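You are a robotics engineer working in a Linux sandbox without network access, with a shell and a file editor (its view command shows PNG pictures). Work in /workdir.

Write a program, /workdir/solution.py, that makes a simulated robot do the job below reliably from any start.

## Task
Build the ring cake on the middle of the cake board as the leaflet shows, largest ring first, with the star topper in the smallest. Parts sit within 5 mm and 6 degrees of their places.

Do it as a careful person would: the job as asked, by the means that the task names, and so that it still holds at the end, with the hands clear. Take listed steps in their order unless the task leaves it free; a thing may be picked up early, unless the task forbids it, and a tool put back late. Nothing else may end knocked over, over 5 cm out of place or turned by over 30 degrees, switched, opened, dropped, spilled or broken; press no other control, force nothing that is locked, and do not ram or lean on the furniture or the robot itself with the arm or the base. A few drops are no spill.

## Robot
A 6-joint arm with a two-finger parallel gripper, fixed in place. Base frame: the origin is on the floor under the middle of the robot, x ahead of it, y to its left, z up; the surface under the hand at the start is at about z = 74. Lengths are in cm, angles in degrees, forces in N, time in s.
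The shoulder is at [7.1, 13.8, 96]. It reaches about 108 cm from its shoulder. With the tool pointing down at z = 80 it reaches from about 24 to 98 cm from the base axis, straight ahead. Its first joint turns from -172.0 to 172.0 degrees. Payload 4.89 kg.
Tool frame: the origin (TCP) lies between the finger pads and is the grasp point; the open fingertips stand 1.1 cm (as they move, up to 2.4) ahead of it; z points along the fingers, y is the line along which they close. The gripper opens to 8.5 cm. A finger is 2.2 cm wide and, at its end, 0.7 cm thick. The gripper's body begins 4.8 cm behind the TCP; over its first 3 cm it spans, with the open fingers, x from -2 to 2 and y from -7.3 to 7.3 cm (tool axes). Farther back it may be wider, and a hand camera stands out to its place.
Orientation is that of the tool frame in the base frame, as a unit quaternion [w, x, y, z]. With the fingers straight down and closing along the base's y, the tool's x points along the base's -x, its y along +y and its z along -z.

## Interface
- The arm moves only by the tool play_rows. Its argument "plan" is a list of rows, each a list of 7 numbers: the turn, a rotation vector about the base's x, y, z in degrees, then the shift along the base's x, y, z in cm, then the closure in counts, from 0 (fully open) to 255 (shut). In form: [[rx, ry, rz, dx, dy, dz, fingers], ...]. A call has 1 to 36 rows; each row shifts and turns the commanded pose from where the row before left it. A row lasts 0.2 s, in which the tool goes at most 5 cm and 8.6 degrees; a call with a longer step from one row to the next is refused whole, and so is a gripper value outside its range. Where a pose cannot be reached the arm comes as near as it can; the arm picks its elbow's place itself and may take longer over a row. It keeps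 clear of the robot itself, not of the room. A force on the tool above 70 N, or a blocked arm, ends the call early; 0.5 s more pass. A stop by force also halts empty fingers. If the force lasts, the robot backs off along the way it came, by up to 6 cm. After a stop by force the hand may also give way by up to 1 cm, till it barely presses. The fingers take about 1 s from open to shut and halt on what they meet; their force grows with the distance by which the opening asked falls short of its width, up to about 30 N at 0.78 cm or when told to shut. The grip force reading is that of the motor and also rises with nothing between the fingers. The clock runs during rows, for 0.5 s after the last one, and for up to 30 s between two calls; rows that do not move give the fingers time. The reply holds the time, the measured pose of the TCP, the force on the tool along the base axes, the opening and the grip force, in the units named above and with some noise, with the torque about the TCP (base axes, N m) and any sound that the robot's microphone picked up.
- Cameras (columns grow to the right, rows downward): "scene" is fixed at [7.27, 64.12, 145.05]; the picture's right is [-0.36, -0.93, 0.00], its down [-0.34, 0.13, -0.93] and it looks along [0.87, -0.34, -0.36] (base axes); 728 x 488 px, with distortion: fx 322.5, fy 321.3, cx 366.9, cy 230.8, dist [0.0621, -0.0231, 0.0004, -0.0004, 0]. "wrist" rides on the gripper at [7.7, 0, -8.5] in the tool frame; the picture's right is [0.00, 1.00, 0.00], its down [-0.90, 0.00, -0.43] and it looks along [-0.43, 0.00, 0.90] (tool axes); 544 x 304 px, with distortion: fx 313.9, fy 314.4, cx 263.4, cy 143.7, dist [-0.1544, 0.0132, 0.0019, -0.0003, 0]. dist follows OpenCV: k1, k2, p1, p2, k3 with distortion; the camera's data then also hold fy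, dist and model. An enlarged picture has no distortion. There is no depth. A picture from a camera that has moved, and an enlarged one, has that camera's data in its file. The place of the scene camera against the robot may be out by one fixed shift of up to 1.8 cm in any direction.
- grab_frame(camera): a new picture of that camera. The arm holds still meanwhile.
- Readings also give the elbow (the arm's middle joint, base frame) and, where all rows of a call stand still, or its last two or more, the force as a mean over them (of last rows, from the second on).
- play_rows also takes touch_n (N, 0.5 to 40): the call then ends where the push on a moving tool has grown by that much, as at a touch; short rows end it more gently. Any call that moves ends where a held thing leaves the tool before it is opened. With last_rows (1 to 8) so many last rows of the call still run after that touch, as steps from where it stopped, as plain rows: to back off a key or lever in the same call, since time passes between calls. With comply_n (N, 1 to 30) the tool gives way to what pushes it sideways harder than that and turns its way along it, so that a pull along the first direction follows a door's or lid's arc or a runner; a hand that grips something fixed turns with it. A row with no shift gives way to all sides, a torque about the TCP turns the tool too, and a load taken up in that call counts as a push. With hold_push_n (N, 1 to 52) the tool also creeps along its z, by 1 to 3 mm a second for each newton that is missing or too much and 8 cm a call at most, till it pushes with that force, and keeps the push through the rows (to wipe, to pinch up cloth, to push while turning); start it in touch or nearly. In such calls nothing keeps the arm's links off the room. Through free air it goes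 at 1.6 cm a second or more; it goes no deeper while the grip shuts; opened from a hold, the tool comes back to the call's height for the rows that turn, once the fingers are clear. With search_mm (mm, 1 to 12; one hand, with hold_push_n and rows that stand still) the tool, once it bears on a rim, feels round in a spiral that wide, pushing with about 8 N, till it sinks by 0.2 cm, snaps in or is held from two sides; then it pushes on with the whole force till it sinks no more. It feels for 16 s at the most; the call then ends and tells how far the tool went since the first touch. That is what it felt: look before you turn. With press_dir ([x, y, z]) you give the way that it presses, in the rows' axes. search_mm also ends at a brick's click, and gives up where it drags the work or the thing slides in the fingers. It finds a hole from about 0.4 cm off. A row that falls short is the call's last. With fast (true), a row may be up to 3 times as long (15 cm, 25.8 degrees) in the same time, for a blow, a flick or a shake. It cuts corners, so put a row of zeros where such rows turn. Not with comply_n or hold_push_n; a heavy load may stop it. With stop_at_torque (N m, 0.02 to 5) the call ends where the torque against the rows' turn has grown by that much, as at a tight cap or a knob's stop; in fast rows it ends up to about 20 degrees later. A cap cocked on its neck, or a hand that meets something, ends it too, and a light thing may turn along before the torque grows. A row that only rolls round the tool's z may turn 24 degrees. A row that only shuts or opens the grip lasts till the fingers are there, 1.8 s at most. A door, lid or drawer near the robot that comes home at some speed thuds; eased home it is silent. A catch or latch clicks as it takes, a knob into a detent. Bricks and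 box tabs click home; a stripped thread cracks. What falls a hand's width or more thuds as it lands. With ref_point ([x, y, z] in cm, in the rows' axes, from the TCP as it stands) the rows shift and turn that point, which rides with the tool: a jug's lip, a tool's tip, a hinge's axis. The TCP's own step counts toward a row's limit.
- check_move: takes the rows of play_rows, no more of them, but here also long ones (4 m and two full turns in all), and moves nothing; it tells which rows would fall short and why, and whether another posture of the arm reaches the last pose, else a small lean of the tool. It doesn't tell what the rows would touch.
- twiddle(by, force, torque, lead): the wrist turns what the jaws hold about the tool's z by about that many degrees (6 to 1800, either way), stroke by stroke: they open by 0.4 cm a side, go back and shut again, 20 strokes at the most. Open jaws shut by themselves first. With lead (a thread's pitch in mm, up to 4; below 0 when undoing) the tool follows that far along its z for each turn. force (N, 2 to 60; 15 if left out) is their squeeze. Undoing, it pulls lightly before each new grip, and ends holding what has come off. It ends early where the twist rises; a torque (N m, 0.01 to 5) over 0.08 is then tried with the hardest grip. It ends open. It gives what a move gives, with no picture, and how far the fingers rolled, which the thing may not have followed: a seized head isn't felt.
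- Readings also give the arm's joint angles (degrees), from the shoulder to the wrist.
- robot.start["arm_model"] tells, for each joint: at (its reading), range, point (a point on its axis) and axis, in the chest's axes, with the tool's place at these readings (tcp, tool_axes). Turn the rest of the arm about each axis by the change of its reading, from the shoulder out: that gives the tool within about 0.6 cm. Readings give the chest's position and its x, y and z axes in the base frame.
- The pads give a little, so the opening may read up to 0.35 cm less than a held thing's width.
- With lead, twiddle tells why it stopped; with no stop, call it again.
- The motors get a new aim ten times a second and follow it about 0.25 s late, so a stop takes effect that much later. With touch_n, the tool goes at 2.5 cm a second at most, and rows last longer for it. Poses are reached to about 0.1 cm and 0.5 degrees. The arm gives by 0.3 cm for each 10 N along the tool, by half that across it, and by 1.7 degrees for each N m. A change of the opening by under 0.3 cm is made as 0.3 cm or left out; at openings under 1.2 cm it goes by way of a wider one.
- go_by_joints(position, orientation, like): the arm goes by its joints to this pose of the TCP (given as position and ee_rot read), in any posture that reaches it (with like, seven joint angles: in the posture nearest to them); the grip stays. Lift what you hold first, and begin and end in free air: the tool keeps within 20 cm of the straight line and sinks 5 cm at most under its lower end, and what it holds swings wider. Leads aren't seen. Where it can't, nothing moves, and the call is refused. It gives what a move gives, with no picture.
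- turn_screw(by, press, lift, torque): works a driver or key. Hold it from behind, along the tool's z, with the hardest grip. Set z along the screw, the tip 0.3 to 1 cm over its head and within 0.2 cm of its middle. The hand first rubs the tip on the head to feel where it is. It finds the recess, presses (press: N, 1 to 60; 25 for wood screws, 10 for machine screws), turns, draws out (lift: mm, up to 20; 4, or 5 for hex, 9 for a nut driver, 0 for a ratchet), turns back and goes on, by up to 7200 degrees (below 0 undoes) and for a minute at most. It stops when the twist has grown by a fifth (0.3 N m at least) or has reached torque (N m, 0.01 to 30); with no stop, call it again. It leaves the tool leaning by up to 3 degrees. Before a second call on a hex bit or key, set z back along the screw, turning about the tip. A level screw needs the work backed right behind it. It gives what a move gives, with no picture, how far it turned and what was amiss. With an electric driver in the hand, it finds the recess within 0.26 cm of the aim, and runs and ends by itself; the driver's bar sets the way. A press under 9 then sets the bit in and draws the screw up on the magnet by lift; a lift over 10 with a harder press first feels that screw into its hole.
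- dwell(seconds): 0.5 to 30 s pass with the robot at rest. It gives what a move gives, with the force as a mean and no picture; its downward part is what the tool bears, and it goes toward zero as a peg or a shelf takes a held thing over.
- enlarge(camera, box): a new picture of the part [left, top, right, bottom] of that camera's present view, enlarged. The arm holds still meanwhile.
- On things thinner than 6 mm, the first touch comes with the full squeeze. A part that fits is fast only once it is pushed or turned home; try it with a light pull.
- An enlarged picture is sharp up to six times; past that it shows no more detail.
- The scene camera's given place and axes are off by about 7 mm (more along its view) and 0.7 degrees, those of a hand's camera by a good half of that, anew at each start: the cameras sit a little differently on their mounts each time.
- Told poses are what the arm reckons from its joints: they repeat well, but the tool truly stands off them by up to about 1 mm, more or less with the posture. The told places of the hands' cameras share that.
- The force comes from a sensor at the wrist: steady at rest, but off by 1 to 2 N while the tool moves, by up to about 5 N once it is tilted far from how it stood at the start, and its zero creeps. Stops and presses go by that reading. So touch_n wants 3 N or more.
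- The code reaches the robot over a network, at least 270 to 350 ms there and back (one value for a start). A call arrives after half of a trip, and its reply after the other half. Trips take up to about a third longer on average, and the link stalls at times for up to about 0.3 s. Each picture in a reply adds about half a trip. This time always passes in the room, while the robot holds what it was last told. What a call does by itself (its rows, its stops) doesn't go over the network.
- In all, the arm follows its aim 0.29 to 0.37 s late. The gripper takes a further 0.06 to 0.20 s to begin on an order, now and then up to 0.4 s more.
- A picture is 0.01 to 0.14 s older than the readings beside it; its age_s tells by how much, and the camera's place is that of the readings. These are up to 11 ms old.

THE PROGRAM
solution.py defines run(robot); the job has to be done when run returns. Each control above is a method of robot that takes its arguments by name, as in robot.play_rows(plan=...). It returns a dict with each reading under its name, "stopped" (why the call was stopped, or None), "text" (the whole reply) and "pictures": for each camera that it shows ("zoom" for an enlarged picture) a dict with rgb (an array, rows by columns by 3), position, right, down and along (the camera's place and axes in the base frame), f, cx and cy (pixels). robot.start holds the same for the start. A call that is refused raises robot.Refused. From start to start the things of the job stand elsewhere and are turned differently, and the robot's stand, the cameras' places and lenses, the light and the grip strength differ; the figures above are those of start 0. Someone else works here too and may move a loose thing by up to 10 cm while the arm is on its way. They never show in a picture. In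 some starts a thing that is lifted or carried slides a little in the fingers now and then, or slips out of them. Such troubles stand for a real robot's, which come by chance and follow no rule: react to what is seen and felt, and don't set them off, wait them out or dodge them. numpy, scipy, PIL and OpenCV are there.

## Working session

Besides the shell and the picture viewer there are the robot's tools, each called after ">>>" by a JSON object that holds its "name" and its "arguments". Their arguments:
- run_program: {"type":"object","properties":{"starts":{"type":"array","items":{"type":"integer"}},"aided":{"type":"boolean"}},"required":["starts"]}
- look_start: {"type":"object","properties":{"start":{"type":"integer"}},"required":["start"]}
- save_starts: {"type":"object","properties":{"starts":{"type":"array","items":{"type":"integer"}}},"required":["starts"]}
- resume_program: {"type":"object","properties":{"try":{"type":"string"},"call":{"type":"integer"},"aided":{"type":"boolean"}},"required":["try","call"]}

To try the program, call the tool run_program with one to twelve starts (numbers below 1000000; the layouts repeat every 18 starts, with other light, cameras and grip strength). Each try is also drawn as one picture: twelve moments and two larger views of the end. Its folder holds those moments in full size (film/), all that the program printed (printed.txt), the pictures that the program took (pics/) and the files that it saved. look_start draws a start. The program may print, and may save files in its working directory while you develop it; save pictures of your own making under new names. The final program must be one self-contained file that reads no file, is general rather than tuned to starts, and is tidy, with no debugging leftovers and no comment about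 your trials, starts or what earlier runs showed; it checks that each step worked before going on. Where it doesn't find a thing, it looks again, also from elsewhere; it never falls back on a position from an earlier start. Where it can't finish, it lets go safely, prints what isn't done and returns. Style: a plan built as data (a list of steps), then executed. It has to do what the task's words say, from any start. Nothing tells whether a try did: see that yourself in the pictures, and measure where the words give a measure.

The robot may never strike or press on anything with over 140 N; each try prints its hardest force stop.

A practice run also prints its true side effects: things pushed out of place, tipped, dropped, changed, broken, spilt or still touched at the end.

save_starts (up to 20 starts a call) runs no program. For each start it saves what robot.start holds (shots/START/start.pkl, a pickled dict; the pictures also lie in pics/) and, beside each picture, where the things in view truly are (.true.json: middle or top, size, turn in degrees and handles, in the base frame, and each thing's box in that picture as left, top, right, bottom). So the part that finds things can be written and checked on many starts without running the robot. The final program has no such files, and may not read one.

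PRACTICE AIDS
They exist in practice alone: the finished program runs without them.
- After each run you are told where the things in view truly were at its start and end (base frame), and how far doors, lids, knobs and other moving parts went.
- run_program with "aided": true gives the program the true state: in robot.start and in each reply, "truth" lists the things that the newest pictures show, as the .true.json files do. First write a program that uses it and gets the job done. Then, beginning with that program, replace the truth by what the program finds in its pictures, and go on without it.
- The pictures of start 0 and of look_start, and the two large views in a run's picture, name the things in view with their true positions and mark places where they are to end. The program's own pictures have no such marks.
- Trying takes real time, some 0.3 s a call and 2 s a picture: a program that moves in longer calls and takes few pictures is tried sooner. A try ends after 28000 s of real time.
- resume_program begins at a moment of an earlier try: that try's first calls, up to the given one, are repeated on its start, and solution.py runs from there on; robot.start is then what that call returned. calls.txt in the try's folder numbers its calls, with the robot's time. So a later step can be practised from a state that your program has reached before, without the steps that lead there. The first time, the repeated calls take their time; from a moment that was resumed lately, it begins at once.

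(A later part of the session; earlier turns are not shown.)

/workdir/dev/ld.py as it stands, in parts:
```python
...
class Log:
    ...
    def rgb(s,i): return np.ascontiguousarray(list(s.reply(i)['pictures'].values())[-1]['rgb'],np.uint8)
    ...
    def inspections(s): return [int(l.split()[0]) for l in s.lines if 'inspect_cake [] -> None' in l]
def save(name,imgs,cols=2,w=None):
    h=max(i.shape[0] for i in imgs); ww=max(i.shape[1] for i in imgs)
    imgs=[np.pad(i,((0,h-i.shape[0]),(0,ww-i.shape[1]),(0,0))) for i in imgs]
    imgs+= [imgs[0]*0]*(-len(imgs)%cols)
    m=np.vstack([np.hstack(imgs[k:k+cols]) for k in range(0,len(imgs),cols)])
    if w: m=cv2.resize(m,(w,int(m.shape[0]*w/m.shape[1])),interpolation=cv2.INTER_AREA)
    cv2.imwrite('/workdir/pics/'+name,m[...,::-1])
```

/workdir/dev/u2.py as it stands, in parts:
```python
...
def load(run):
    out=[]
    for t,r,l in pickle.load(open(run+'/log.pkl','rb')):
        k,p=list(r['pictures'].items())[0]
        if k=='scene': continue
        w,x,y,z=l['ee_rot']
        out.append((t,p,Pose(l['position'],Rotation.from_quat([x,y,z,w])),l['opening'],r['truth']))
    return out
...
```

```bash
cd /workdir; cat src/d_job.py
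```

```text
# ---------------------------------------------------------------- the job

TIP_GAP = 0.17  # between the fingertips and what a part rests on

# Viewpoints: cm ahead of and left of the board's middle, cm above it, and the hand's turn.
MOUNT_VIEWS = ((-5, 0, 15, 0), (0, 0, 23, 80), (0, 0, 23, -80), (-18, -16, 30, 0), (-18, 16, 30, 0))
SURVEY_VIEWS = ((-22, 26, 31, 0), (-5, 26, 31, 0), (-5, 0, 31, 0), (-5, -26, 31, 0), (-22, -26, 31, 0), (-22, 0, 31, 0))
SURVEY_SHIFTS = ((0, 0, 0, 0), (-3, 7, 2, 15), (-3, -7, 2, -15), (3, 0, 6, 0), (-8, 0, 4, 0))
SEARCH_BEARINGS = (0, -30, -60, -90, 30, 60, 90)

# How far a fit may stray from its guess: along x, y and z, and about them.
RESTING = (1, 1, 0.03, 0.3, 0.3, 60)
FREE = (1, 1, 0.7, 10, 10, 60)
RING_IN_HAND = (0.5, 0.3, 0.3, 4, 4, 1)
TOPPER_IN_HAND = (1.0, 0.1, 1.0, 0.7, 3, 0.7)

Grip = collections.namedtuple("Grip", "tool width opening force")


def ring_grips(size):
    """Ways to hold a ring, with the tool's pose in the ring's frame: by its wall, or across it if it has no room for a finger."""
    radius, width, opening, force, most = RING_GRIPS[size]
    for yaw, side, lean in itertools.product(range(0, 360, 15), {-radius, radius}, range(-most, most + 1, 10)):
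        height = TIP_GAP - RING_HEIGHT / 2 + 1.1 * abs(np.sin(np.radians(lean)))
        tips = Pose(turn=about("z", yaw)) * Pose((0, side, height), DOWN * about("y", lean))
        yield Grip(tips.backed(fingertip_reach(width - 0.3)), width, opening, force)


def topper_grips():
    """Ways to hold the topper: from above by the faces of its star, or from the side by its body."""
    for yaw, lean in itertools.product((0, 180), (0, -15, 15, -30, 30)):
        tips = Pose((STAR_MIDDLE - 1.1) * UP, about("z", yaw) * DOWN * about("y", lean))
        yield Grip(tips.backed(fingertip_reach(STAR_THICKNESS)), STAR_THICKNESS, 5.5, None)
    radius, foot = BODY_PROFILE[0]
    for yaw, side, lean in itertools.product(range(0, 360, 15), (-1, 1), (60, 75)):
        corner = Pose(turn=about("z", yaw)) * Pose((-0.3 * side, 0, foot + TIP_GAP), DOWN * about("y", side * lean))
        yield Grip((corner * Pose((1.1 * side, 0, 0))).backed(fingertip_reach(2 * radius)), 2 * radius + 0.25, 6.0, 8)


def turned_round(middle):
    return [Pose(middle, about("z", yaw)) for yaw in range(0, 360, 15)]


def stand_off(part):
    """How far the hand keeps back from its grip on a part while it comes and goes."""
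    return 5.0 if part == TOPPER else 3.0


class Baker:
    """Keeps what is known of the table, and carries out the steps of the plan."""

    def __init__(self, robot):
        self.robot, self.arm = robot, Arm(robot)
        self.mount, self.white = np.zeros(6), (1.0, 1.0, 0.91)
        self.board = self.heading = self.chart = self.clutter = None
        self.things = {}  # poses of the parts that are not in the hand
        self.traces = {}  # where parts were before they were missed
        self.held = None  # the part in the hand, and its pose in the tool's frame
        self.seatings = collections.Counter()
        self.failed_grasps = []
        self.survey_shifts = itertools.cycle(SURVEY_SHIFTS)

    # ------------------------------------------------------------ what is known

    @property
    def table(self):
        return TABLE_GUESS if self.board is None else self.board[2] - BOARD_HEIGHT

    def place(self, part):
        """Where a part's middle is to end."""
        return self.board + (part * RING_HEIGHT + HALF_HEIGHTS[part] - PEG_LENGTH * (part == TOPPER)) * UP

    def seats(self, part):
        """The poses in which a part sits right; the topper follows the smallest ring, its star facing the table's front."""
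        if part != TOPPER:
            return turned_round(self.place(part))
        middle = np.r_[self.things[TOPPER - 1].at[:2], self.place(TOPPER)[2]]
        return [Pose(middle, about("z", self.heading + side)) for side in (-90, 90)]

    def parking(self, part):
        """Poses on a roomy spot of the table near the hand."""
        chart = self.chart
        bare = abs(self.ground([0])[0] - self.table) < 0.1
        room = cv2.distanceTransform(bare.astype(np.uint8), cv2.DIST_L2, 5) * chart.pitch
        awkward = np.maximum(abs(flat_length(chart.xy - self.arm.shoulder[:2]) - 62) - 18, 0)
        score = np.minimum(room, SPANS[part] + 4.5) - awkward - 0.04 * flat_length(chart.xy - self.arm.pose.at[:2])
        return turned_round(chart.peak(score, self.table + HALF_HEIGHTS[part])[0])

    def on_cake(self, part):
        return part in self.things and flat_length(self.things[part].at - self.board) < 7.5 + SPANS[part]

    def seated(self, part):
        """Whether a part sits in its place; a ring that can still be put right has to sit closer."""
        thing = self.things.get(part)
        if thing is None or thing.tilt > 4 or part == TOPPER and abs(wrap(2 * (thing.yaw - self.heading - 90))) > 9:
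            return False
        free = part != TOPPER and not self.on_cake(part + 1)
        return np.linalg.norm(thing.at - self.place(part)) < (min(0.18 + 0.04 * self.seatings[part], 0.3) if free else 0.38)

    def blocker(self, part):
        """The topmost later part that lies on the cake or on this part; None if there is none."""
        def lies_on_it(other):
            apart = self.things[other].at - self.things[part].at
            return apart[2] > 0.3 and flat_length(apart) < SPANS[part] + SPANS[other] - 0.5

        later = [other for other in self.things if other > part and (self.on_cake(other) or part in self.things and lies_on_it(other))]
        return max(later, key=lambda other: self.things[other].at[2], default=None)

    def clouds(self, without=None):
        return [pose.apply(CLOUDS[part]) for part, pose in self.things.items() if part != without]

    def ground(self, margins, without=None):
        """Heights of all that stands on the table, widened by each of the margins."""
        heights = self.clutter.copy()
        points = np.vstack(self.clouds(without) + [self.board + BOARD_CLOUD])
        np.maximum.at(heights, self.chart.cells(points), points[:, 2])
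        return [cv2.dilate(heights, disc(margin / self.chart.pitch)) for margin in margins]

    def miss(self, part):
        self.traces[part] = self.things.pop(part).at

    # ------------------------------------------------------------ looking

    def look(self, near=None, half=0.0):
        """A picture from the wrist camera, enlarged round a point if one is given."""
        picture = self.robot.grab_frame(camera="wrist")["pictures"]["wrist"]
        view = View(picture, self.arm.pose, self.arm.opening, self.mount, self.white)
        if near is None:
            return view
        size = np.array(view.clear.shape[::-1])
        span = np.minimum(half * view.scale(near), size / 2)
        middle = np.clip(view.pixels(near), span, size - span)
        picture = self.robot.enlarge(camera="wrist", box=[int(edge) for edge in (*(middle - span), *(middle + span))])["pictures"]["zoom"]
        return View(picture, self.arm.pose, self.arm.opening, self.mount, self.white)

    def tour(self, viewpoints):
        views = []
        for ahead, left, above, turn in viewpoints:
            self.travel(Pose(self.board, about("z", self.heading)) * Pose((ahead, left, above), about("z", turn) * DOWN), exact=False)
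            views.append(self.look())
        return views

    def views_round(self, point, turns, slope, distance, half):
        """Enlarged pictures of a point from several sides."""
        self.arm.set_opening(FULL_OPENING)
        views = []
        for turn in sorted(turns, reverse=bool(self.arm.swing(self.arm.pose) > 0)):
            self.travel(self.arm.viewpoint(point, turn, slope, distance), exact=False)
            views.append(self.look(point, half))
        return views

    def locate_board(self, views, reach=14):
        """Brings the board's place up to date, with what lies on it; tells whether it was seen."""
        middle = fit_board(views, self.board)[0]
        if middle is None:
            rough = spot_board(views, Chart(self.board, reach + 11), self.board[2], 6.8 if self.things else 0.0)
            middle = None if rough is None else fit_board(views, rough)[0]
        if middle is None:
            return False
        if np.linalg.norm(middle - self.board) > 0.4:
            self.things.update({part: pose.shifted(middle - self.board) for part, pose in self.things.items() if self.on_cake(part)})
        self.board = middle
        return True

    def check_board(self, view):
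        """Makes sure that the board is still where it was, if the hand points down enough to see it."""
        was = self.board
        if self.arm.pose.tilt < 35 and not (self.locate_board([view]) and np.linalg.norm(self.board - was) < 0.4):
            raise Mishap("the board is not where it was")
        self.board = was

    def fit(self, part, views, guess, play, gate=0.8):
        """A part's pose near the guess, and how well it was seen; for a held part, play is along the tool's axes."""
        axes = self.arm.pose.turn if self.held else LEVEL
        if part == TOPPER:
            return fit_topper(views, guess, play, axes, gate)
        others = {other: pose for other, pose in self.things.items() if other not in (part, TOPPER)}
        return fit_ring(views, part, others, guess, play, axes, gate, squashed=bool(self.held))

    def measure(self, part, views, guesses, gate=0.8, covered=False):
        """The best fit of a part, which rests level unless it is seen to lean, and how well it was seen."""
        rests = [self.table + HALF_HEIGHTS[part]] + [self.place(part)[2] - below * RING_HEIGHT for below in range(part + 1)]
        fits = []
        for guess in guesses:
            level = Pose((*guess.at[:2], min(rests, key=lambda z: abs(z - guess.at[2]))), about("z", guess.yaw))
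            fits.append((*self.fit(part, views, level, RESTING, gate), 0.12))
            if not covered:
                fits.append((*self.fit(part, views, guess, FREE, gate), 0.0))
        return max(fits, key=lambda fit: fit[1] + fit[2])[:2]

    def search(self, part, place, turn):
        """Looks closely round a place for a part that may lie in any way."""
        place = np.r_[place[:2], self.table + 4]
        views = self.views_round(place, (turn - 60, turn, turn + 60), 52, 30, 14)
        if part == TOPPER:
            marks, turns = topper_marks(views, place), tumbles((0, 25, 55, 80, 100), (0, 45, 90, 135))
        else:
            marks, turns = ring_marks(views, part, place, self.clouds()), tumbles((0, 12, 25, 40, 55, 70), (0,))
        pose, seen = self.measure(part, views, spot_tumbled(views, marks, turns, Chart(place, 16, 0.4), self.table), 1.0)
        if seen >= 0.45:
            self.things[part] = pose

    def inspect_cake(self):
        """Measures the board and all that lies on it from two sides, from the top down."""
        parts = sorted(filter(self.on_cake, self.things), key=lambda part: -self.things[part].at[2])
        if not parts:
            return
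        height = self.things[parts[0]].at[2] + HALF_HEIGHTS[parts[0]] - self.board[2]
        views = self.views_round(self.board + 0.35 * height * UP, (-45, 45), 36, 25 + 0.2 * height, 10.5)
        if not self.locate_board(views):
            raise Mishap("the cake board is not to be seen")
        drift, covered = np.zeros(3), False
        for part in parts:
            was = self.things[part]
            pose, seen = self.measure(part, views, [was] + [was.shifted(drift)] * int(flat_length(drift) > 0.4), 1.0, covered)
            if seen >= (0.15 if covered else 0.35):
                self.things[part], drift, covered = pose, (pose.at - was.at) * (1, 1, 0), True
            elif not covered:
                self.miss(part)

    def measure_held(self):
        """Looks how the part sits in the fingers, in which it may have slid; tells whether it was seen."""
        self.check_hold()
        part, in_hand = self.held
        guess = self.arm.pose * in_hand
        if part == TOPPER:
            view, play = self.look(guess.at - UP, 5.0), TOPPER_IN_HAND
            slides = [(side, 0, down) for down in (0, 1.2, 2.4) for side in (0, -1.2, 1.2)]
        else:
            view, play, slides = self.look(), RING_IN_HAND, [(0, 0, 0)]
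        starts = [guess.shifted(self.arm.pose.turn.apply(slide)) for slide in slides]
        pose, _ = max((self.fit(part, [view], start, play, 1.0) for start in starts), key=lambda fit: fit[1] - 0.03 * fit[0].distance(guess))
        pose, seen = self.fit(part, [view], pose, play, 0.5)
        if seen >= 0.45:
            self.held = part, self.arm.pose.inv() * pose
        return seen >= 0.45

    # ------------------------------------------------------------ moving about

    def travel(self, goal, exact=True):
        """Goes over all that is in the way: low with a load, and high with an empty hand.

        A goal that is not exact is raised clear of things and drawn within reach.
        """
        arm, pace = self.arm, 2.0 if self.held else 4.0
        goal = goal if exact else arm.within_reach(goal)
        path = arm.between(arm.pose, goal, pace)
        cloud = hand_cloud(arm.opening)
        if self.held:
            cloud = np.vstack([cloud, self.held[1].apply(CLOUDS[self.held[0]][::3])])
            lowest = min(arm.pose.at[2], goal.at[2])
        else:
            lowest = max(arm.pose.at[2], goal.at[2], self.table + 12.5 * (flat_length(goal.at - arm.pose.at) > 5))
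        needed = np.full(len(path), lowest)
        if self.clutter is not None:
            ground, = self.ground([1.6])
            for index, pose in enumerate(path):
                points = pose.apply(cloud)
                height = pose.at[2] + (ground[self.chart.cells(points)] - points[:, 2]).max() + 1.3
                needed[max(index - 1, 0):index + 2] = np.maximum(needed[max(index - 1, 0):index + 2], height)
            goal = goal if exact else arm.within_reach(goal.shifted(max(0, height - goal.at[2]) * UP))
        heights = np.minimum(np.maximum.accumulate(needed), np.maximum.accumulate(needed[::-1])[::-1])
        arm.follow([arm.within_reach(Pose((*pose.at[:2], z), pose.turn)) for pose, z in zip(path, heights)] + [goal], pace + 0.2)

    def crowding(self, opening, without):
        """A measure of how little room the hand has at a pose; infinite where it would touch something."""
        cloud, grounds = hand_cloud(opening), self.ground((0.25, 0.5, 0.75, 1.0, 1.5), without)

        def measure(tool):
            points = tool.apply(cloud)
            cells = self.chart.cells(points)
            room = sum((points[:, 2] > ground[cells] - 0.05).all() for ground in grounds)
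            return -room if room else np.inf

        return measure

    def choose_grip(self, part, seats):
        """The grip that suits the arm best and has the most room, of those with which the part can also be set down."""
        thing, grips = self.things[part], list(topper_grips() if part == TOPPER else ring_grips(part))
        crowding = {opening: self.crowding(opening, part) for opening in {grip.opening for grip in grips}}

        def cost(grip):
            tool = thing * grip.tool
            failures = sum(tool.distance(other) < 2 and (tool.turn * other.turn.inv()).magnitude() < 0.5 for other in self.failed_grasps)
            return self.arm.strain(tool) + crowding[grip.opening](tool) + 2.0 * failures

        for price, grip in sorted(((cost(grip), grip) for grip in grips), key=lambda entry: entry[0]):
            if price < np.inf and any(self.arm.strain(seat * grip.tool) + crowding[grip.opening](seat * grip.tool) < np.inf for seat in seats):
                return grip
        raise Mishap("there is no room or reach for the hand")

    def choose_seat(self, seats):
        """The seat into which the held part is most easily put."""
        crowding = self.crowding(self.arm.opening + 1.0, None)

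        def cost(seat):
            tool = self.tool_for(seat)
            return self.arm.strain(tool) + min(crowding(tool), 20) + abs(wrap(tool.yaw - self.arm.pose.yaw)) / 120

        best = min(seats, key=cost)
        if cost(best) == np.inf:
            raise Mishap("the place is out of reach")
        return best

    def tool_for(self, seat, above=0.0):
        return (seat * self.held[1].inv()).shifted(above * UP)

    # ------------------------------------------------------------ handling a part

    def check_hold(self):
        if not self.arm.holds():
            raise Mishap("the part slipped out of the fingers")

    def check_part(self, part, leeway):
        """Makes sure that the part before the fingers is still where it was, and refines its place."""
        thing = self.things[part]
        if self.on_cake(part):
            return self.check_board(self.look())
        pose, seen = self.fit(part, [self.look()], thing, RESTING)
        if seen < 0.4 or pose.distance(thing) > leeway:
            raise Mishap("the part is not where it was")
        self.things[part] = pose

    def take(self, part, seats, height):
        """Grips a part so that it can go into one of the seats, and lifts it by that height."""
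        arm, grip = self.arm, self.choose_grip(part, seats)
        arm.set_opening(grip.opening)
        self.travel((self.things[part] * grip.tool).backed(stand_off(part)))
        self.check_part(part, 0.8)
        grasp = self.things[part] * grip.tool
        arm.follow([grasp.backed(stand_off(part))])
        if arm.feel(grasp.at - arm.pose.at, 0.2) and arm.pose.distance(grasp) > 0.25:
            self.failed_grasps.append(grasp)
            raise Mishap("a finger touched something on its way in")
        self.check_part(part, 0.35)
        if grip.force:
            arm.pinch(grip.width, grip.force)
        else:
            arm.clamp()
        self.check_hold()
        in_hand = arm.pose.inv() * self.things.pop(part)
        in_hand.at[1] = grip.tool.inv().at[1]
        self.held = part, in_hand
        arm.shift(height * UP, 0.6)
        self.check_hold()

    def bring_near(self, part):
        """Carries the held part low to the side of the board, turned as it is to sit, and looks at it there."""
        middle = (self.arm.pose * self.held[1]).at
        beside = self.board + (10.5 + SPANS[part]) * unit((middle - self.board) * (1, 1, 0))
        self.travel(self.tool_for(Pose((*beside[:2], middle[2]), self.choose_seat(self.seats(part)).turn)), exact=False)
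        if not self.measure_held():
            raise Mishap("the part is not to be seen in the fingers")

    def lower(self, seat, above):
        """Lowers the held part onto a seat until it rests; tells whether it got down to it."""
        arm, tool = self.arm, self.tool_for(seat)
        for _ in range(2):
            if arm.pose.distance(tool.shifted(above * UP)) > 0.07:
                arm.follow([tool.shifted(above * UP)], 1.0)
        self.check_hold()
        for _ in range(2):
            arm.feel((tool.at[2] - 0.4 - arm.pose.at[2]) * UP, 0.1)
            if arm.pose.at[2] < tool.at[2] + 0.4:
                return True
        return False

    def release(self):
        part, in_hand = self.held
        self.things[part], self.held = self.arm.pose * in_hand, None
        self.arm.set_opening(self.arm.opening + (2.5 if part == TOPPER else 1.0))
        self.arm.shift(-stand_off(part) * self.arm.pose.axis)

    def park(self):
        """Sets the held part down on the table."""
        seat = self.choose_seat(self.parking(self.held[0]))
        self.travel(self.tool_for(seat, 3.0))
        self.measure_held()
        self.lower(seat, 3.0)
        self.release()

    def put_on_cake(self, part):
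        """Moves a part into its place, from the table or from where it sits amiss."""
        above = PEG_LENGTH + 1.8 if part == TOPPER else 1.3
        nearly = np.linalg.norm(self.things[part].at - self.place(part)) < 1.2
        self.take(part, self.seats(part), above if nearly else 2.5)
        if not nearly:
            self.bring_near(part)
        seat = self.choose_seat(self.seats(part))
        self.travel(self.tool_for(seat, above))
        self.check_board(self.look())
        if part == TOPPER and not self.measure_held():
            raise Mishap("the topper is not to be seen in the fingers")
        if not self.lower(seat, above) and part == TOPPER:
            raise Mishap("the peg does not go into the ring")
        self.release()
        self.seatings[part] += 1

    def let_go(self):
        """Sets down what is still held, and lifts the open hand clear."""
        arm = self.arm
        if self.held and arm.holds():
            self.park()
        elif self.held:
            self.traces[self.held[0]], self.held = (arm.pose * self.held[1]).at, None
            arm.set_opening(arm.opening + 1.0)
        arm.shift(-2.0 * arm.pose.axis)
        self.travel(Pose((*arm.pose.at[:2], self.table + 32), arm.pose.turn), exact=False)
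        arm.set_opening(FULL_OPENING)

    # ------------------------------------------------------------ the steps

    def board_sightings(self):
        """Rough places of the board: from the scene camera, then from a sweep with the wrist camera."""
        z, shoulder = TABLE_GUESS + BOARD_HEIGHT, self.arm.shoulder
        chart = Chart(shoulder, 110, 0.5)
        yield spot_board([View(self.robot.start["pictures"]["scene"])], chart, z)
        for angle, radius in itertools.product(SEARCH_BEARINGS, (45, 68)):
            self.travel(Pose((*shoulder[:2], z), about("z", angle)) * Pose((radius, 0, 34), DOWN), exact=False)
            yield spot_board([self.look()], chart, z)
            yield spot_board([View(self.robot.grab_frame(camera="scene")["pictures"]["scene"])], chart, z)

    def find_board(self):
        for rough in self.board_sightings():
            if rough is None:
                continue
            self.board, self.heading = rough, bearing(rough - self.arm.shoulder)
            view, = self.tour([(-6, 0, 31, 0)])
            middle = spot_board([view], Chart(rough, 25), rough[2])
            if middle is not None:
                around = view.pixels(middle + 10 * circle(90))
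                around = around[sample(view.clear, around, 0) > 0]
                self.white = np.median([sample(plane, around) for plane in np.moveaxis(view.colour, 2, 0)], axis=1) * WHITE_OVER_TABLE
                view.set_white(self.white)
                self.board = middle
                if self.locate_board([view]):
                    return
        self.board = None
        raise Mishap("no cake board is to be seen")

    def calibrate(self):
        """Feels the board's height, and works out how the wrist camera sits."""
        arm, tip = self.arm, fingertip_reach(0.0)
        if not self.locate_board(self.tour([(-4, 0, 20, 0)])):
            self.find_board()
        touched = self.board
        arm.set_opening(0.0)
        self.travel(Pose(self.board + (tip + 2.5) * UP, arm.pose.turn), exact=False)
        for depth in (5.0, 1.0):
            if not arm.feel(-depth * UP, depth / 30):
                raise Mishap("the board was not felt")
            self.board = np.r_[self.board[:2], arm.pose.at[2] - tip + 0.04]
            arm.shift(0.5 * UP)
        arm.shift(3 * UP)
        arm.set_opening(FULL_OPENING)
        views = self.tour(MOUNT_VIEWS)
        mount = fit_mount(views, self.board)
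        if mount is None or not self.locate_board(views) or flat_length(self.board - touched) > 4:
            raise Mishap("the board was not seen to stay in place")
        self.mount = mount

    def survey(self):
        """Finds the board, the parts and all that is in the way, from new viewpoints each time."""
        shift = next(self.survey_shifts)
        views = self.tour(np.add(SURVEY_VIEWS, shift))
        if not self.locate_board(views, 25):
            raise Mishap("the cake board is not to be seen")
        self.chart = chart = Chart(self.board, 56)
        self.heading = table_front(views, chart, self.table, bearing(self.board - self.arm.shoulder))
        for part in [part for part in self.things if not self.on_cake(part)]:
            self.miss(part)
        for size, guess in spot_rings(views, chart, self.table + RING_HEIGHT / 2, set(range(TOPPER)) - set(self.things)).items():
            ring, seen = self.measure(size, views, [guess])
            if seen >= 0.7 and ring.tilt < 2:
                self.things[size] = ring
            else:
                self.traces.setdefault(size, guess.at)
        self.map_clutter(views)
        self.inspect_cake()
        topper = spot_topper(views, chart, self.table + HALF_HEIGHTS[TOPPER])
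        for part, place in [(TOPPER, topper), *self.traces.items()]:
            if part not in self.things and place is not None:
                self.search(part, place, shift[3])
        self.map_clutter(views)

    def map_clutter(self, views):
        self.clutter = clutter_heights(views, self.chart, self.table, self.clouds() + [self.board + BOARD_CLOUD])

    def build(self, last):
        """Brings the parts up to this one into their places, lowest first, setting aside what is in the way."""
        for _ in range(6 + 2 * last):
            part = next((part for part in range(last + 1) if not self.seated(part)), None)
            if part is None:
                return
            blocker = self.blocker(part)
            if blocker is not None:
                self.take(blocker, self.parking(blocker), 2.5)
                self.park()
            elif part in self.things:
                self.put_on_cake(part)
            else:
                raise Mishap("the part is not to be seen")
            self.inspect_cake()
        raise Mishap("the parts do not stay in their places")

    def withdraw(self):
        self.build(TOPPER)
        self.check_board(*self.tour([(-22, 0, 31, 0)]))

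    def look_afresh(self):
        self.let_go()
        if self.clutter is not None:
            self.survey()


PLAN = [
    ("find the cake board", Baker.find_board, ()),
    ("feel the board and calibrate the camera", Baker.calibrate, ()),
    ("find the rings and the topper", Baker.survey, ()),
    *[(f"stack ring {size + 1}", Baker.build, (size,)) for size in range(TOPPER)],
    ("set the star topper", Baker.build, (TOPPER,)),
    ("take the hand away", Baker.withdraw, ()),
]
TRIES = 8


def attempt(baker, step, arguments):
    """Tries a step, looking afresh after each mishap; tells what stopped it, or None if it is done."""
    trouble = None
    for _ in range(TRIES):
        try:
            if trouble:
                baker.look_afresh()
            step(baker, *arguments)
            return None
        except (Mishap, baker.robot.Refused) as mishap:
            trouble = mishap
    return trouble


def run(robot):
    baker = Baker(robot)
    for index, (name, step, arguments) in enumerate(PLAN):
        trouble = attempt(baker, step, arguments)
        if trouble:
            with contextlib.suppress(Mishap, robot.Refused):
                baker.let_go()
            print(f"Could not {name}: {trouble}. Not done: {'; '.join(entry[0] for entry in PLAN[index:])}.")
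            return
    print("The ring cake is built.")
```

```bash
cd /workdir; cat dev/exp6.py dev/tail.py dev/ld.py dev/build.sh dev/F.sh dev/v3.py; sed -n '84,100p' runs/019_start6/log.txt | cut -c1-260; echo; sed -n '422,436p' runs/019_start14/log.txt | cut -c1-260
```

```text
def _run(robot):
    import random
    arm = Arm(robot); b = Baker(robot); b.arm = arm
    b.find_board(); b.tour(SURVEY_VIEWS)
    rng = random.Random(int(abs(b.board[0] * 1000)))
    C = lambda k: np.array(_R.truth[k]['centre'], float)
    tally = collections.Counter(); pops = []
    def do(f, *a):
        try: return f(*a)
        except Mishap as e: _log('   caught %s' % e)
    def tool(c, yaw, size, gap):
        r, w = RING_GRIPS[size][:2]
        return Pose(c, about('z', yaw)) * Pose((0, r, gap - 0.75), DOWN).backed(fingertip_reach(w - 0.3))
    for low, up in ((1, 2), (3, 4), (0, 5)):
        if up == 5: low, up = 0, None
        if up is None: break
        c = C(low); yaw0 = bearing(c - arm.shoulder)
        arm.set_opening(0); b.travel(Pose((*c[:2], 78.5), about('z', yaw0) * DOWN)); b.look(); c = C(low); arm.follow([Pose((*c[:2], 77.5), arm.pose.turn)])
        arm.feel(-2 * UP, 0.15); arm.shift(0.5 * UP); arm.feel(-1 * UP, 0.033); table = arm.pose.at[2] - fingertip_reach(0) + 0.04
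        arm.shift(5 * UP); _, width, opening, force, _ = RING_GRIPS[up]
        arm.set_opening(opening)
        g = tool(np.r_[C(up)[:2], table + 0.75], yaw0, up, 0.3); b.travel(g.backed(3)); b.look()
        g = tool(np.r_[C(up)[:2], table + 0.75], yaw0, up, 0.3); arm.follow([g.backed(3)]); arm.follow([g], 0.5)
        arm.pinch(width, 1); w = arm.asked + 0.07; arm.set_opening(arm.asked - 0.31); arm.shift(3 * UP)
        s = tool(np.r_[C(low)[:2], table + 2.25], yaw0, up, 0.3)
        arm.follow([s.shifted(1.5 * UP)], 2); arm.follow([s], 0.2)
        for _ in range(3): arm.set_opening(arm.asked + 0.33)
        yaw = yaw0
        for n in range(36):
            mode = 'ABCD'[(n + low // 2) % 4]
            gap = 0.17 if mode in 'AD' else 0.35
            if _R.truth[up]['tilt'] > 2 or flat_length(C(up) - C(low)) > 0.8: break
            arm.follow([tool(np.r_[C(up)[:2], table + 2.25], yaw, up, gap)], 0.3)
            try:
                arm.pinch(w, 1); w = arm.asked + 0.07
                while arm.squeeze < force: arm.set_opening(arm.asked - 0.31)
                grip = arm.squeeze
                arm.shift(0.6 * UP, 0.3)
                yaw = yaw0 + rng.uniform(-25, 25)
                s = tool(np.r_[C(low)[:2] + [rng.uniform(-.1, .1), rng.uniform(-.1, .1)], table + 2.25], yaw, up, gap)
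                s = s * Pose(turn=Rotation.from_rotvec([rng.uniform(-.8, .8), rng.uniform(-.8, .8), 0], degrees=True))
                arm.follow([s.shifted(0.6 * UP)], 1.0)
                was = C(low)
                if mode == 'B': arm.follow([s.shifted(0.03 * UP)], 0.1)
                else: arm.feel((s.at[2] - 0.4 - arm.pose.at[2]) * UP, 0.1)
            except Mishap as e:
                _log('lost %s' % e); break
            d0 = np.linalg.norm(C(low) - was); tip = arm.pose.at[2] - fingertip_reach(arm.opening) - table - 1.5
            if mode in 'BD':
                arm.set_opening(arm.asked + 0.31); arm.set_opening(arm.asked + 0.36)
                if arm.squeeze > 0.4: arm.set_opening(arm.asked + 0.36)
            arm.set_opening(w + 1.0)
            d = np.linalg.norm(C(low) - was); tally[mode] += 1
            _log('CYC %s %d tip %.2f grip %.1f moved %.1f %.1f' % (mode, up, tip, grip, d0, d))
            if d > 0.25: pops.append((mode, up, round(tip, 2), round(d0, 1), round(d, 1)))
        do(arm.shift, 8 * UP)
    print(dict(tally), pops)


# ======== development wrapper ========
import pickle, time, traceback
np.set_printoptions(precision=2, suppress=True, linewidth=200)
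Pose.__repr__ = lambda p: 'P(%s y%.0f t%.1f)' % (p.at, wrap(p.yaw), p.tilt)
View.__repr__ = lambda v: 'V'
np.set_printoptions(legacy='1.25')
_DS = [13.2, 11.9, 10.6, 9.3, 8.0, 6.7, 5.4]
class _Rec:
    def __init__(s, robot):
        s.r = robot; s.start = robot.start; s.Refused = robot.Refused; s.calls = []; s.truth = {}; s.clock = 0; s.lines = []; s.depth = 0; s.brief = []
    def __getattr__(s, name):
        def call(**k):
            r = getattr(s.r, name)(**k); s.calls.append((name, k, r)); s.clock = r.get('clock', s.clock)
            if r.get('stopped') and 'as much as' not in r['stopped'] or r.get('heard') or any('out of reach' in key for key in r): _log('!! %s %s %s' % (r.get('stopped'), r.get('heard'), [key for key in r if 'reach' in key]))
            for t in r.get('truth') or []:
                key = int(np.argmin([abs(d - max(t['size'])) for d in _DS])) if t['name'] == 'almond ring' else 7 if t['name'] == 'star topper' else t['name']
                old = s.truth.get(key)
                if old is None or np.linalg.norm(np.subtract(old['centre'], t['centre'])) > 0.05 or old.get('tilt') != t.get('tilt'):
                    if old: _log('   truth %s %s yaw %s tilt %s' % (key, t['centre'], t.get('yaw'), t.get('tilt')))
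                s.truth[key] = t
            return r
        return call
_R = None
def _log(text):
    _R.lines.append('%3d %5.0f %s%s' % (len(_R.calls), _R.clock, '  ' * _R.depth, text))
def _trace(owner, name, before=False, extra=lambda a: ''):
    f = getattr(owner, name) if owner else globals()[name]
    def g(*a, **k):
        args = [x for x in a[bool(owner):] if isinstance(x, (int, float, str, Pose))]
        if before: _log('> %s %s' % (name, args))
        _R.depth += before
        try: r = f(*a, **k)
        except Mishap as e:
            if not hasattr(e, 'seen'): e.seen = 1; _log('MISHAP in %s: %s' % (name, e)); _R.brief.append('%s%s@%d:%s' % (name, args[:1] if args and not isinstance(args[0], Pose) else '', len(_R.calls), str(e)[:40]))
            raise
        finally: _R.depth -= before
        if name not in ('play', 'check_hold', 'check_part', 'check_board') and (not before or r is not None or extra(a)): _log('%s %s -> %s %s' % (name, args, r, extra(a)))
        return r
    setattr(owner, name, g) if owner else globals().__setitem__(name, g)
for _n in 'find_board build put_on_cake take park bring_near let_go release search'.split(): _trace(Baker, _n, True)
_trace(Baker, 'calibrate', True, lambda a: '%s %s' % (a[0].board, a[0].mount))
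_trace(Baker, 'survey', True, lambda a: '%s %.1f %s' % (a[0].board, a[0].heading, a[0].things))
_trace(Baker, 'inspect_cake', True, lambda a: ' '.join('%d:%.2f' % (p, np.linalg.norm(a[0].things[p].at - a[0].place(p))) for p in sorted(a[0].things) if a[0].on_cake(p)))
_trace(Baker, 'locate_board', False, lambda a: a[0].board)
_trace(Baker, 'measure_held', False, lambda a: (a[0].held, a[0].arm.pose * a[0].held[1], a[0].arm.squeeze))
_trace(Baker, 'lower', False, lambda a: (a[0].arm.pose * a[0].held[1], a[0].arm.squeeze))
for _n in 'choose_grip choose_seat fit check_part check_board check_hold'.split(): _trace(Baker, _n)
_trace(Arm, 'pinch', False, lambda a: (a[0].asked, a[0].opening, a[0].squeeze))
_trace(Arm, 'play')
PLAN = [(n, getattr(Baker, f.__name__), a) for n, f, a in PLAN]
_run = run
def run(robot):
    global _R
    _R = _Rec(robot); t0 = time.time()
    try: _run(_R)
    except Exception:
        _log(traceback.format_exc()); print(traceback.format_exc()[-700:])
    print('takes', sum('> take ' in l for l in _R.lines), _R.brief, '%.0fs' % (time.time() - t0))
    if getattr(robot, 'replay', False) is not True:
        open('log.txt', 'w').write('\n'.join(_R.lines) + '\n'); pickle.dump((robot.start, _R.calls), open('calls.pkl', 'wb'))
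import sys, pickle; sys.path.insert(0,'/workdir/dev')
from core import *
np.set_printoptions(precision=2,suppress=True,linewidth=200,legacy='1.25')
Pose.__repr__ = lambda p: 'P(%s y%.0f t%.1f)' % (p.at, wrap(p.yaw), p.tilt)
DS=[13.2,11.9,10.6,9.3,8.0,6.7,5.4]
def pose(r): return Pose(r['position'],Rotation.from_quat(np.roll(r['ee_rot'],-1)))
def truth(r): return {(int(np.argmin([abs(d-max(t['size'])) for d in DS])) if t['name']=='almond ring' else 7 if t['name']=='star topper' else t['name']):t for t in r.get('truth') or []}
class Log:
    def __init__(s,run):
        s.start,s.calls=pickle.load(open(f'/workdir/runs/{run}/calls.pkl','rb'))
        s.frames=[i+1 for i,(n,k,r) in enumerate(s.calls) if n=='grab_frame' and 'wrist' in r['pictures']]
        s.zooms=[i+1 for i,(n,k,r) in enumerate(s.calls) if n=='enlarge']
        s.mount,s.white=np.zeros(6),(1,1,.91)
        v=s.view(s.frames[0]); m=spot_board([v],Chart(v.tool.at,30),75.2)
        a=v.pixels(m+10*circle(90)); a=a[sample(v.clear,a,0)>0]
        s.white=np.median([sample(p,a) for p in np.moveaxis(v.colour,2,0)],axis=1)*WHITE_OVER_TABLE
        s.lines=open(f'/workdir/runs/{run}/log.txt').read().split('\n')
        import re
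        l=[l for l in s.lines if 'calibrate [] -> None' in l][-1]
        b,m=re.findall(r'\[([^\]]+)\]',l.split('None')[1]); s.board=np.array(b.split(),float); s.mount=np.array(m.split(),float)
    def view(s,i):
        r=s.state(i); return View(list(s.reply(i)['pictures'].values())[-1],pose(r),r['opening'],s.mount,s.white)
    def rgb(s,i): return np.ascontiguousarray(list(s.reply(i)['pictures'].values())[-1]['rgb'],np.uint8)
    def reply(s,i): return s.calls[i-1][2]
    def state(s,i): return next((c[2] for c in s.calls[:i][::-1] if 'position' in c[2]),s.start)
    def truth(s,i):
        t=truth(s.start)
        for c in s.calls[:i]: t.update(truth(c[2]))
        return t
    def inspections(s): return [int(l.split()[0]) for l in s.lines if 'inspect_cake [] -> None' in l]
def save(name,imgs,cols=2,w=None):
    h=max(i.shape[0] for i in imgs); ww=max(i.shape[1] for i in imgs)
    imgs=[np.pad(i,((0,h-i.shape[0]),(0,ww-i.shape[1]),(0,0))) for i in imgs]
    imgs+= [imgs[0]*0]*(-len(imgs)%cols)
    m=np.vstack([np.hstack(imgs[k:k+cols]) for k in range(0,len(imgs),cols)])
    if w: m=cv2.resize(m,(w,int(m.shape[0]*w/m.shape[1])),interpolation=cv2.INTER_AREA)
    cv2.imwrite('/workdir/pics/'+name,m[...,::-1])
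#!/bin/sh
cd /workdir
cat src/a_model.py src/b_vision.py src/c_arm.py src/d_job.py > dev/core.py
if [ "$1" = final ]; then cp dev/core.py solution.py; else cat dev/core.py dev/tail.py $1 > solution.py; fi
python -m py_compile solution.py && wc -l solution.py
#!/bin/bash
# usage: F.sh run a b [extra grep -v]
cut -c1-200 /workdir/runs/$1/log.txt | grep -v "choose_\|> release\|> bring\| fit \[\|locate_board\|> inspect\|> put_on\|> build\|survey \[\] -\|${4:-zzzz}" | awk -v a=$2 -v b=$3 '$1>=a && $1<=b' | sed -E 's/ +/ /g; s/^ ?([0-9]+) [0-9]+/\1/; s/; the commanded.*//; s/([0-9]\.[0-9]{2})[0-9]+/\1/g; s/\[\] -> //; s/-> (None|True) //' | cut -c1-125
from ld import *
L=Log(sys.argv[1])
for r in sys.argv[2:]:
    a,b=map(int,r.split('-'))
    for i in range(a,b+1):
        n,k,r=L.calls[i-1]
        if 'position' in r: print(i,n,len(k.get('plan',[])),k.get('touch_n',''),'ask %.2f'%(8.53*(1-k['plan'][-1][6]/255)) if 'plan' in k else '',r['position'],r['ft_force'],r['wrist_torque'],r['opening'],r['grasp_force'],(r['stopped'] or '')[:60])
```

```bash
cd /workdir; for s in 3 7; do echo == $s; grep "CYC\|!!\|lost" runs/019_start$s/log.txt | awk '{ if ($0 !~ /moved 0.[01] 0.[01]/) print }' | cut -c1-200; done; echo; sed -n '40,58p' runs/019_start5/log.txt | cut -c1-260; echo; tail -12 runs/019_start1/log.txt | cut -c1-260; tail -12 runs/019_start19/log.txt | cut -c1-260
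```

```text
== 3
 58   107 CYC A 2 tip 0.20 grip 12.5 moved 0.0 3.8
137   244 CYC A 4 tip 0.10 grip 9.6 moved 3.9 3.9
== 7
252   434 CYC D 2 tip 0.14 grip 10.6 moved 6.3 6.3
418   719 !! stopped in row 1: the held thing left the tool; the commanded pose is now the measured one None []

127   233    truth 4 [63.0, -1.5, 76.9] yaw 105.0 tilt 1
128   236    truth 4 [63.0, -1.5, 76.2] yaw 105.0 tilt 0
131   241 CYC D 4 tip 0.10 grip 6.5 moved 0.0 0.0
134   246    truth 3 [62.9, -1.5, 74.7] yaw 92.0 tilt 0
134   246    truth 4 [62.9, -1.6, 76.2] yaw 104.0 tilt 0
136   249 pinch [1.9300000000000008, 1] -> None (1.8800000000000008, 1.97, 1.7)
138   251    truth 4 [62.9, -1.6, 76.8] yaw 103.0 tilt 0
139   253    truth 4 [62.9, -1.7, 76.8] yaw 125.0 tilt 1
140   256    truth 3 [63.0, 0.1, 74.7] yaw 112.0 tilt 0
140   256    truth 4 [62.8, -1.6, 76.3] yaw 124.0 tilt 1
141   257    truth 4 [62.8, -1.6, 76.2] yaw 124.0 tilt 0
141   257 CYC A 4 tip 0.14 grip 6.4 moved 1.6 1.6

    try: _run(_R)
         ~~~~^^^^
  File "solution.py", line 1345, in _run
    arm.pinch(width, 1); w = arm.asked + 0.07; arm.set_opening(arm.asked - 0.31); arm.shift(3 * UP)
    ~~~~~~~~~^^^^^^^^^^
  File "solution.py", line 1292, in g
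    try: r = f(*a, **k)
             ~^^^^^^^^^
  File "solution.py", line 696, in pinch
    raise Mishap("the fingers found nothing to hold")
<run_path>.Mishap: the fingers found nothing to hold

    try: _run(_R)
         ~~~~^^^^
  File "solution.py", line 1345, in _run
    arm.pinch(width, 1); w = arm.asked + 0.07; arm.set_opening(arm.asked - 0.31); arm.shift(3 * UP)
    ~~~~~~~~~^^^^^^^^^^
  File "solution.py", line 1292, in g
    try: r = f(*a, **k)
             ~^^^^^^^^^
  File "solution.py", line 696, in pinch
    raise Mishap("the fingers found nothing to hold")
<run_path>.Mishap: the fingers found nothing to hold
```

```bash
cd /workdir; awk '$1>=76 && $1<=96' runs/019_start6/log.txt | cut -c1-200; echo; awk '$1>=418 && $1<=436' runs/019_start14/log.txt | cut -c1-200; echo;  awk '$1>=38 && $1<=58' runs/019_start5/log.txt | cut -c1-200; echo; awk '$1>=20' runs/019_start1/log.txt | head -20 | cut -c1-200; cd dev; cat > v3.py <<'E'
import sys,pickle
s,calls=pickle.load(open(f'/workdir/runs/{sys.argv[1]}/calls.pkl','rb'))
for r in sys.argv[2:]:
    a,b=map(int,r.split('-'))
    for i in range(a,min(b,len(calls))+1):
        n,k,r=calls[i-1]
        if 'position' in r: print(i,n,len(k.get('plan',[])),k.get('touch_n',''),'ask %.2f'%(8.53*(1-k['plan'][-1][6]/255)) if 'plan' in k else '',r['position'],r['ft_force'],r['wrist_torque'],r['opening'],r['grasp_force'],(r['stopped'] or '')[:60])
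E
python v3.py 019_start6 76-94; python v3.py 019_start14 425-432; python v3.py 019_start5 50-58
```

```text
 77   139 pinch [1.835, 1] -> None (1.835, 1.82, 1.6)
 79   142    truth 2 [86.3, -29.6, 76.8] yaw 44.0 tilt 1
 80   143    truth 2 [86.3, -29.4, 76.9] yaw 63.0 tilt 1
 81   146    truth 1 [86.5, -29.4, 74.7] yaw 66.0 tilt 0
 81   146    truth 2 [86.3, -29.4, 76.2] yaw 62.0 tilt 0
 82   148 CYC C 2 tip 0.27 grip 6.6 moved 0.3 0.3
 91   162 pinch [1.905, 1] -> None (1.755, 1.82, 1.2)
 93   165 !! stopped in row 1: the force on the tool passed its limit at 70 N (the readings are from after the stop); the commanded pose is now the measured one None []
 93   165    truth 1 [90.1, -14.7, 75.5] yaw -100.0 tilt 7
 93   165    truth 2 [86.5, -29.4, 77.7] yaw 67.0 tilt 11
 93   165 MISHAP in play: stopped in row 1: the force on the tool passed its limit at 70 N (the readings are from after the stop); the commanded pose is now the measured one
 93   165 lost stopped in row 1: the force on the tool passed its limit at 70 N (the readings are from after the stop); the commanded pose is now the measured one
 94   168    truth 2 [86.5, -29.4, 85.7] yaw 67.0 tilt 11
 95   169    truth 2 [86.4, -29.4, 85.6] yaw 66.0 tilt 11
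 96   173    truth 2 [65.9, 0.7, 78.0] yaw 91.0 tilt 11

418   720    truth 2 [72.8, -28.6, 76.8] yaw 86.0 tilt 1
419   722    truth 2 [72.9, -28.5, 76.3] yaw 86.0 tilt 0
420   724    truth 2 [72.9, -28.5, 76.2] yaw 86.0 tilt 0
422   728 CYC B 2 tip 0.45 grip 8.5 moved 0.0 0.0
427   736 pinch [1.845000000000002, 1] -> None (1.820000000000002, 1.88, 1.3)
428   737    truth 2 [72.8, -28.5, 76.2] yaw 86.0 tilt 0
429   739    truth 2 [72.9, -28.6, 76.8] yaw 86.0 tilt 0
430   740    truth 2 [72.8, -28.5, 76.9] yaw 84.0 tilt 1
431   743 !! stopped in row 10: the force on the tool passed its limit at 70 N (the readings are from after the stop); the commanded pose is now the measured one None []
431   743    truth 1 [78.7, -19.5, 74.7] yaw 130.0 tilt 0
431   743    truth 2 [72.8, -28.5, 77.0] yaw 79.0 tilt 7
431   743    truth leaflet [94.4, 0.4, 87.3] yaw -89.0 tilt 0
431   743 MISHAP in play: stopped in row 10: the force on the tool passed its limit at 70 N (the readings are from after the stop); the commanded pose is now the measured one
431   743 lost stopped in row 10: the force on the tool passed its limit at 70 N (the readings are from after the stop); the commanded pose is now the measured one
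432   746    truth 2 [72.8, -28.5, 85.0] yaw 79.0 tilt 7
434   751    truth 2 [58.6, 4.3, 77.3] yaw 99.0 tilt 7
436   753    truth 2 [58.8, 4.3, 76.5] yaw 98.0 tilt 3

 39    74    truth 2 [62.9, -35.5, 77.7] yaw 62.0 tilt 0
 40    77    truth 2 [81.2, -36.4, 77.8] yaw 62.0 tilt 1
 41    80    truth 2 [81.1, -36.5, 76.2] yaw 62.0 tilt 0
 47    90    truth 1 [81.2, -36.5, 74.7] yaw 40.0 tilt 0
 51    97    truth 2 [81.0, -36.5, 76.2] yaw 61.0 tilt 0
 53   100 pinch [1.9199999999999997, 1] -> None (1.8199999999999998, 1.9, 2.0)
 55   103    truth 2 [81.0, -36.5, 76.9] yaw 61.0 tilt 0
 56   104    truth 2 [81.1, -36.6, 77.0] yaw 64.0 tilt 1
 57   107    truth 1 [84.4, -35.8, 74.8] yaw 17.0 tilt 0
 57   107    truth 2 [80.9, -36.6, 77.5] yaw 71.0 tilt 6
 58   109    truth 1 [87.5, -34.9, 74.7] yaw -8.0 tilt 0
 58   109    truth 2 [80.9, -36.5, 75.8] yaw 70.0 tilt 12
 58   109 CYC A 2 tip 0.72 grip 6.7 moved 3.3 6.5

 22    48 !! None None ['out of reach, approached as far as the arm can']
 59   116 MISHAP in pinch: the fingers found nothing to hold
 59   116 Traceback (most recent call last):
  File "solution.py", line 1315, in run
    try: _run(_R)
         ~~~~^^^^
  File "solution.py", line 1345, in _run
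    arm.pinch(width, 1); w = arm.asked + 0.07; arm.set_opening(arm.asked - 0.31); arm.shift(3 * UP)
    ~~~~~~~~~^^^^^^^^^^
  File "solution.py", line 1292, in g
    try: r = f(*a, **k)
             ~^^^^^^^^^
  File "solution.py", line 696, in pinch
    raise Mishap("the fingers found nothing to hold")
<run_path>.Mishap: the fingers found nothing to hold
76 play_rows 1  ask 2.20 [89.04, -26.18, 78.31] [0.2, 0.0, 0.1] [0.02, 0.03, 0.0] 2.2 0.0 
77 play_rows 1  ask 1.84 [89.04, -26.18, 78.31] [0.4, 0.3, -0.1] [-0.02, 0.05, 0.0] 1.82 1.6 
78 play_rows 1  ask 1.53 [89.04, -26.18, 78.31] [0.4, 0.4, -0.2] [-0.04, 0.05, 0.01] 1.79 6.6 
79 play_rows 2  ask 1.53 [89.03, -26.19, 78.87] [-0.5, 0.8, -1.3] [-0.09, -0.08, -0.01] 1.79 6.5 
80 play_rows 3  ask 1.53 [87.66, -25.33, 79.01] [0.1, 0.5, -0.6] [-0.04, -0.01, -0.02] 1.79 6.7 
81 play_rows 11 3.0 ask 1.53 [87.71, -25.34, 78.24] [0.1, 1.0, -1.0] [-0.12, 0.02, 0.0] 1.79 6.0 stopped in row 10: the force on the tool changed by as much 
82 play_rows 1  ask 2.91 [87.72, -25.35, 78.26] [-0.1, 1.1, -0.2] [-0.16, 0.01, 0.0] 2.96 0.1 
83 play_rows 1  ask 2.91 [87.72, -25.33, 78.15] [0.5, 0.9, -0.2] [-0.13, 0.07, -0.01] 2.96 0.0 
84 play_rows 1  ask 2.27 [87.72, -25.33, 78.17] [0.4, 0.8, -0.3] [-0.13, 0.05, -0.01] 2.24 0.0 
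85 play_rows 1  ask 1.91 [87.72, -25.33, 78.17] [0.7, 1.2, -0.3] [-0.18, 0.1, 0.0] 1.98 0.0 
86 play_rows 1  ask 2.21 [87.72, -25.33, 78.17] [0.4, 0.7, -0.3] [-0.12, 0.05, -0.01] 2.24 0.1 
87 play_rows 1  ask 1.85 [87.72, -25.33, 78.17] [0.6, 0.9, 0.1] [-0.13, 0.07, -0.01] 1.82 0.2 
88 play_rows 1  ask 2.17 [87.72, -25.33, 78.17] [0.5, 1.1, -0.1] [-0.17, 0.08, -0.01] 2.17 0.1 
89 play_rows 1  ask 1.81 [87.72, -25.33, 78.17] [0.3, 0.9, -0.4] [-0.12, 0.04, 0.0] 1.82 0.1 
90 play_rows 1  ask 2.11 [87.72, -25.33, 78.17] [0.4, 0.9, 0.0] [-0.14, 0.06, 0.0] 2.17 0.1 
91 play_rows 1  ask 1.75 [87.72, -25.33, 78.17] [0.4, 1.1, 0.0] [-0.16, 0.06, 0.0] 1.82 1.2 
92 play_rows 1  ask 1.45 [87.73, -25.33, 78.17] [0.2, 0.7, -0.2] [-0.13, 0.03, 0.0] 1.79 7.2 
93 play_rows 2  ask 1.45 [87.7, -25.37, 78.21] [0.2, 0.3, -0.5] [-0.01, 0.03, -0.02] 1.82 8.3 stopped in row 1: the force on the tool passed its limit at 
94 play_rows 9  ask 1.45 [87.73, -25.36, 86.23] [-0.8, 1.2, -0.5] [-0.14, -0.13, -0.02] 1.82 7.8 
425 play_rows 1  ask 1.85 [73.46, -24.21, 78.26] [-0.1, 1.0, 0.5] [-0.14, -0.01, 0.03] 1.88 0.7 
426 play_rows 1  ask 2.18 [73.46, -24.21, 78.26] [0.1, 0.8, 0.9] [-0.12, 0.01, 0.02] 2.21 0.1 
427 play_rows 1  ask 1.82 [73.46, -24.21, 78.26] [0.2, 1.0, 0.7] [-0.15, 0.02, 0.03] 1.88 1.3 
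428 play_rows 1  ask 1.51 [73.46, -24.21, 78.26] [0.0, 0.8, 0.7] [-0.13, 0.0, 0.01] 1.85 6.9 
429 play_rows 2  ask 1.51 [73.5, -24.29, 78.82] [-0.5, 0.8, -0.5] [-0.11, -0.06, -0.01] 1.82 6.8 
430 play_rows 1  ask 1.51 [73.61, -24.25, 78.88] [-0.5, 1.0, 0.2] [-0.12, -0.07, 0.01] 1.82 7.0 
431 play_rows 11 3.0 ask 1.51 [73.55, -24.27, 78.15] [-0.3, 1.2, -0.7] [-0.14, -0.03, 0.01] 1.88 7.9 stopped in row 10: the force on the tool passed its limit at
432 play_rows 9  ask 1.51 [73.59, -24.3, 86.22] [-0.2, 0.8, -0.4] [-0.1, -0.03, 0.0] 1.88 7.2 
50 play_rows 1  ask 2.20 [82.95, -32.61, 78.16] [-0.2, 0.4, 0.0] [-0.07, -0.01, 0.01] 2.24 0.2 
51 play_rows 1  ask 1.84 [82.96, -32.61, 78.16] [0.3, 0.5, 0.1] [-0.08, 0.02, 0.02] 1.9 1.1 
52 play_rows 1  ask 2.18 [82.96, -32.61, 78.16] [-0.1, 0.6, 0.2] [-0.11, -0.01, 0.0] 2.21 0.0 
53 play_rows 1  ask 1.82 [82.96, -32.61, 78.16] [-0.2, 0.3, -0.1] [-0.06, -0.04, 0.0] 1.9 2.0 
54 play_rows 1  ask 1.51 [82.96, -32.61, 78.16] [-0.3, 0.3, 0.0] [-0.07, -0.04, 0.01] 1.87 6.7 
55 play_rows 2  ask 1.51 [82.92, -32.64, 78.78] [-0.4, 0.6, -1.1] [-0.07, -0.06, -0.02] 1.87 6.1 
56 play_rows 1  ask 1.51 [82.76, -32.64, 78.87] [0.2, 0.4, -0.7] [-0.07, 0.01, -0.01] 1.84 6.2 
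57 play_rows 11 3.0 ask 1.51 [82.67, -32.64, 78.78] [2.3, 0.3, 1.8] [0.01, 0.01, 0.05] 1.97 5.8 stopped in row 11: the force on the tool changed by as much 
58 play_rows 1  ask 2.89 [82.81, -32.62, 78.18] [0.1, 0.3, -0.3] [-0.08, 0.01, -0.01] 2.92 0.1 
```

```bash
cd /workdir; dev/build.sh >/dev/null; cd dev; cat v2.py; python - <<'E'
from ld import *
L=Log('018_start14'); I=L.inspections(); print(I); print(L.zooms)
z=[[q for q in L.zooms if q<=i][-2:] for i in I]
print(z)
save('insp.png',[L.rgb(i) for k in (3,4,7) for i in z[k]],2,1100)
print(L.rgb(z[3][0]).shape)
E
```

```text
from ld import *
L=Log(sys.argv[1]); imgs=[]
for c in map(int,sys.argv[2:]):
    for i in (c-3,c):
        v=L.view(i); im=L.rgb(i).copy()
        p,n=v.outline(v.dough(L.board))
        for u,w in np.round(p).astype(int): im[w,u]=(255,0,255)
        imgs.append(im)
print(imgs[0].shape, L.inspections())
save('v2.png',imgs,2,1400)
[89, 133, 165, 195, 225, 263, 295, 323]
[38, 41, 44, 86, 89, 130, 133, 162, 165, 192, 195, 222, 225, 260, 263, 292, 295, 308, 312, 320, 323]
[[86, 89], [130, 133], [162, 165], [192, 195], [222, 225], [260, 263], [292, 295], [320, 323]]
(307, 544, 3)
```

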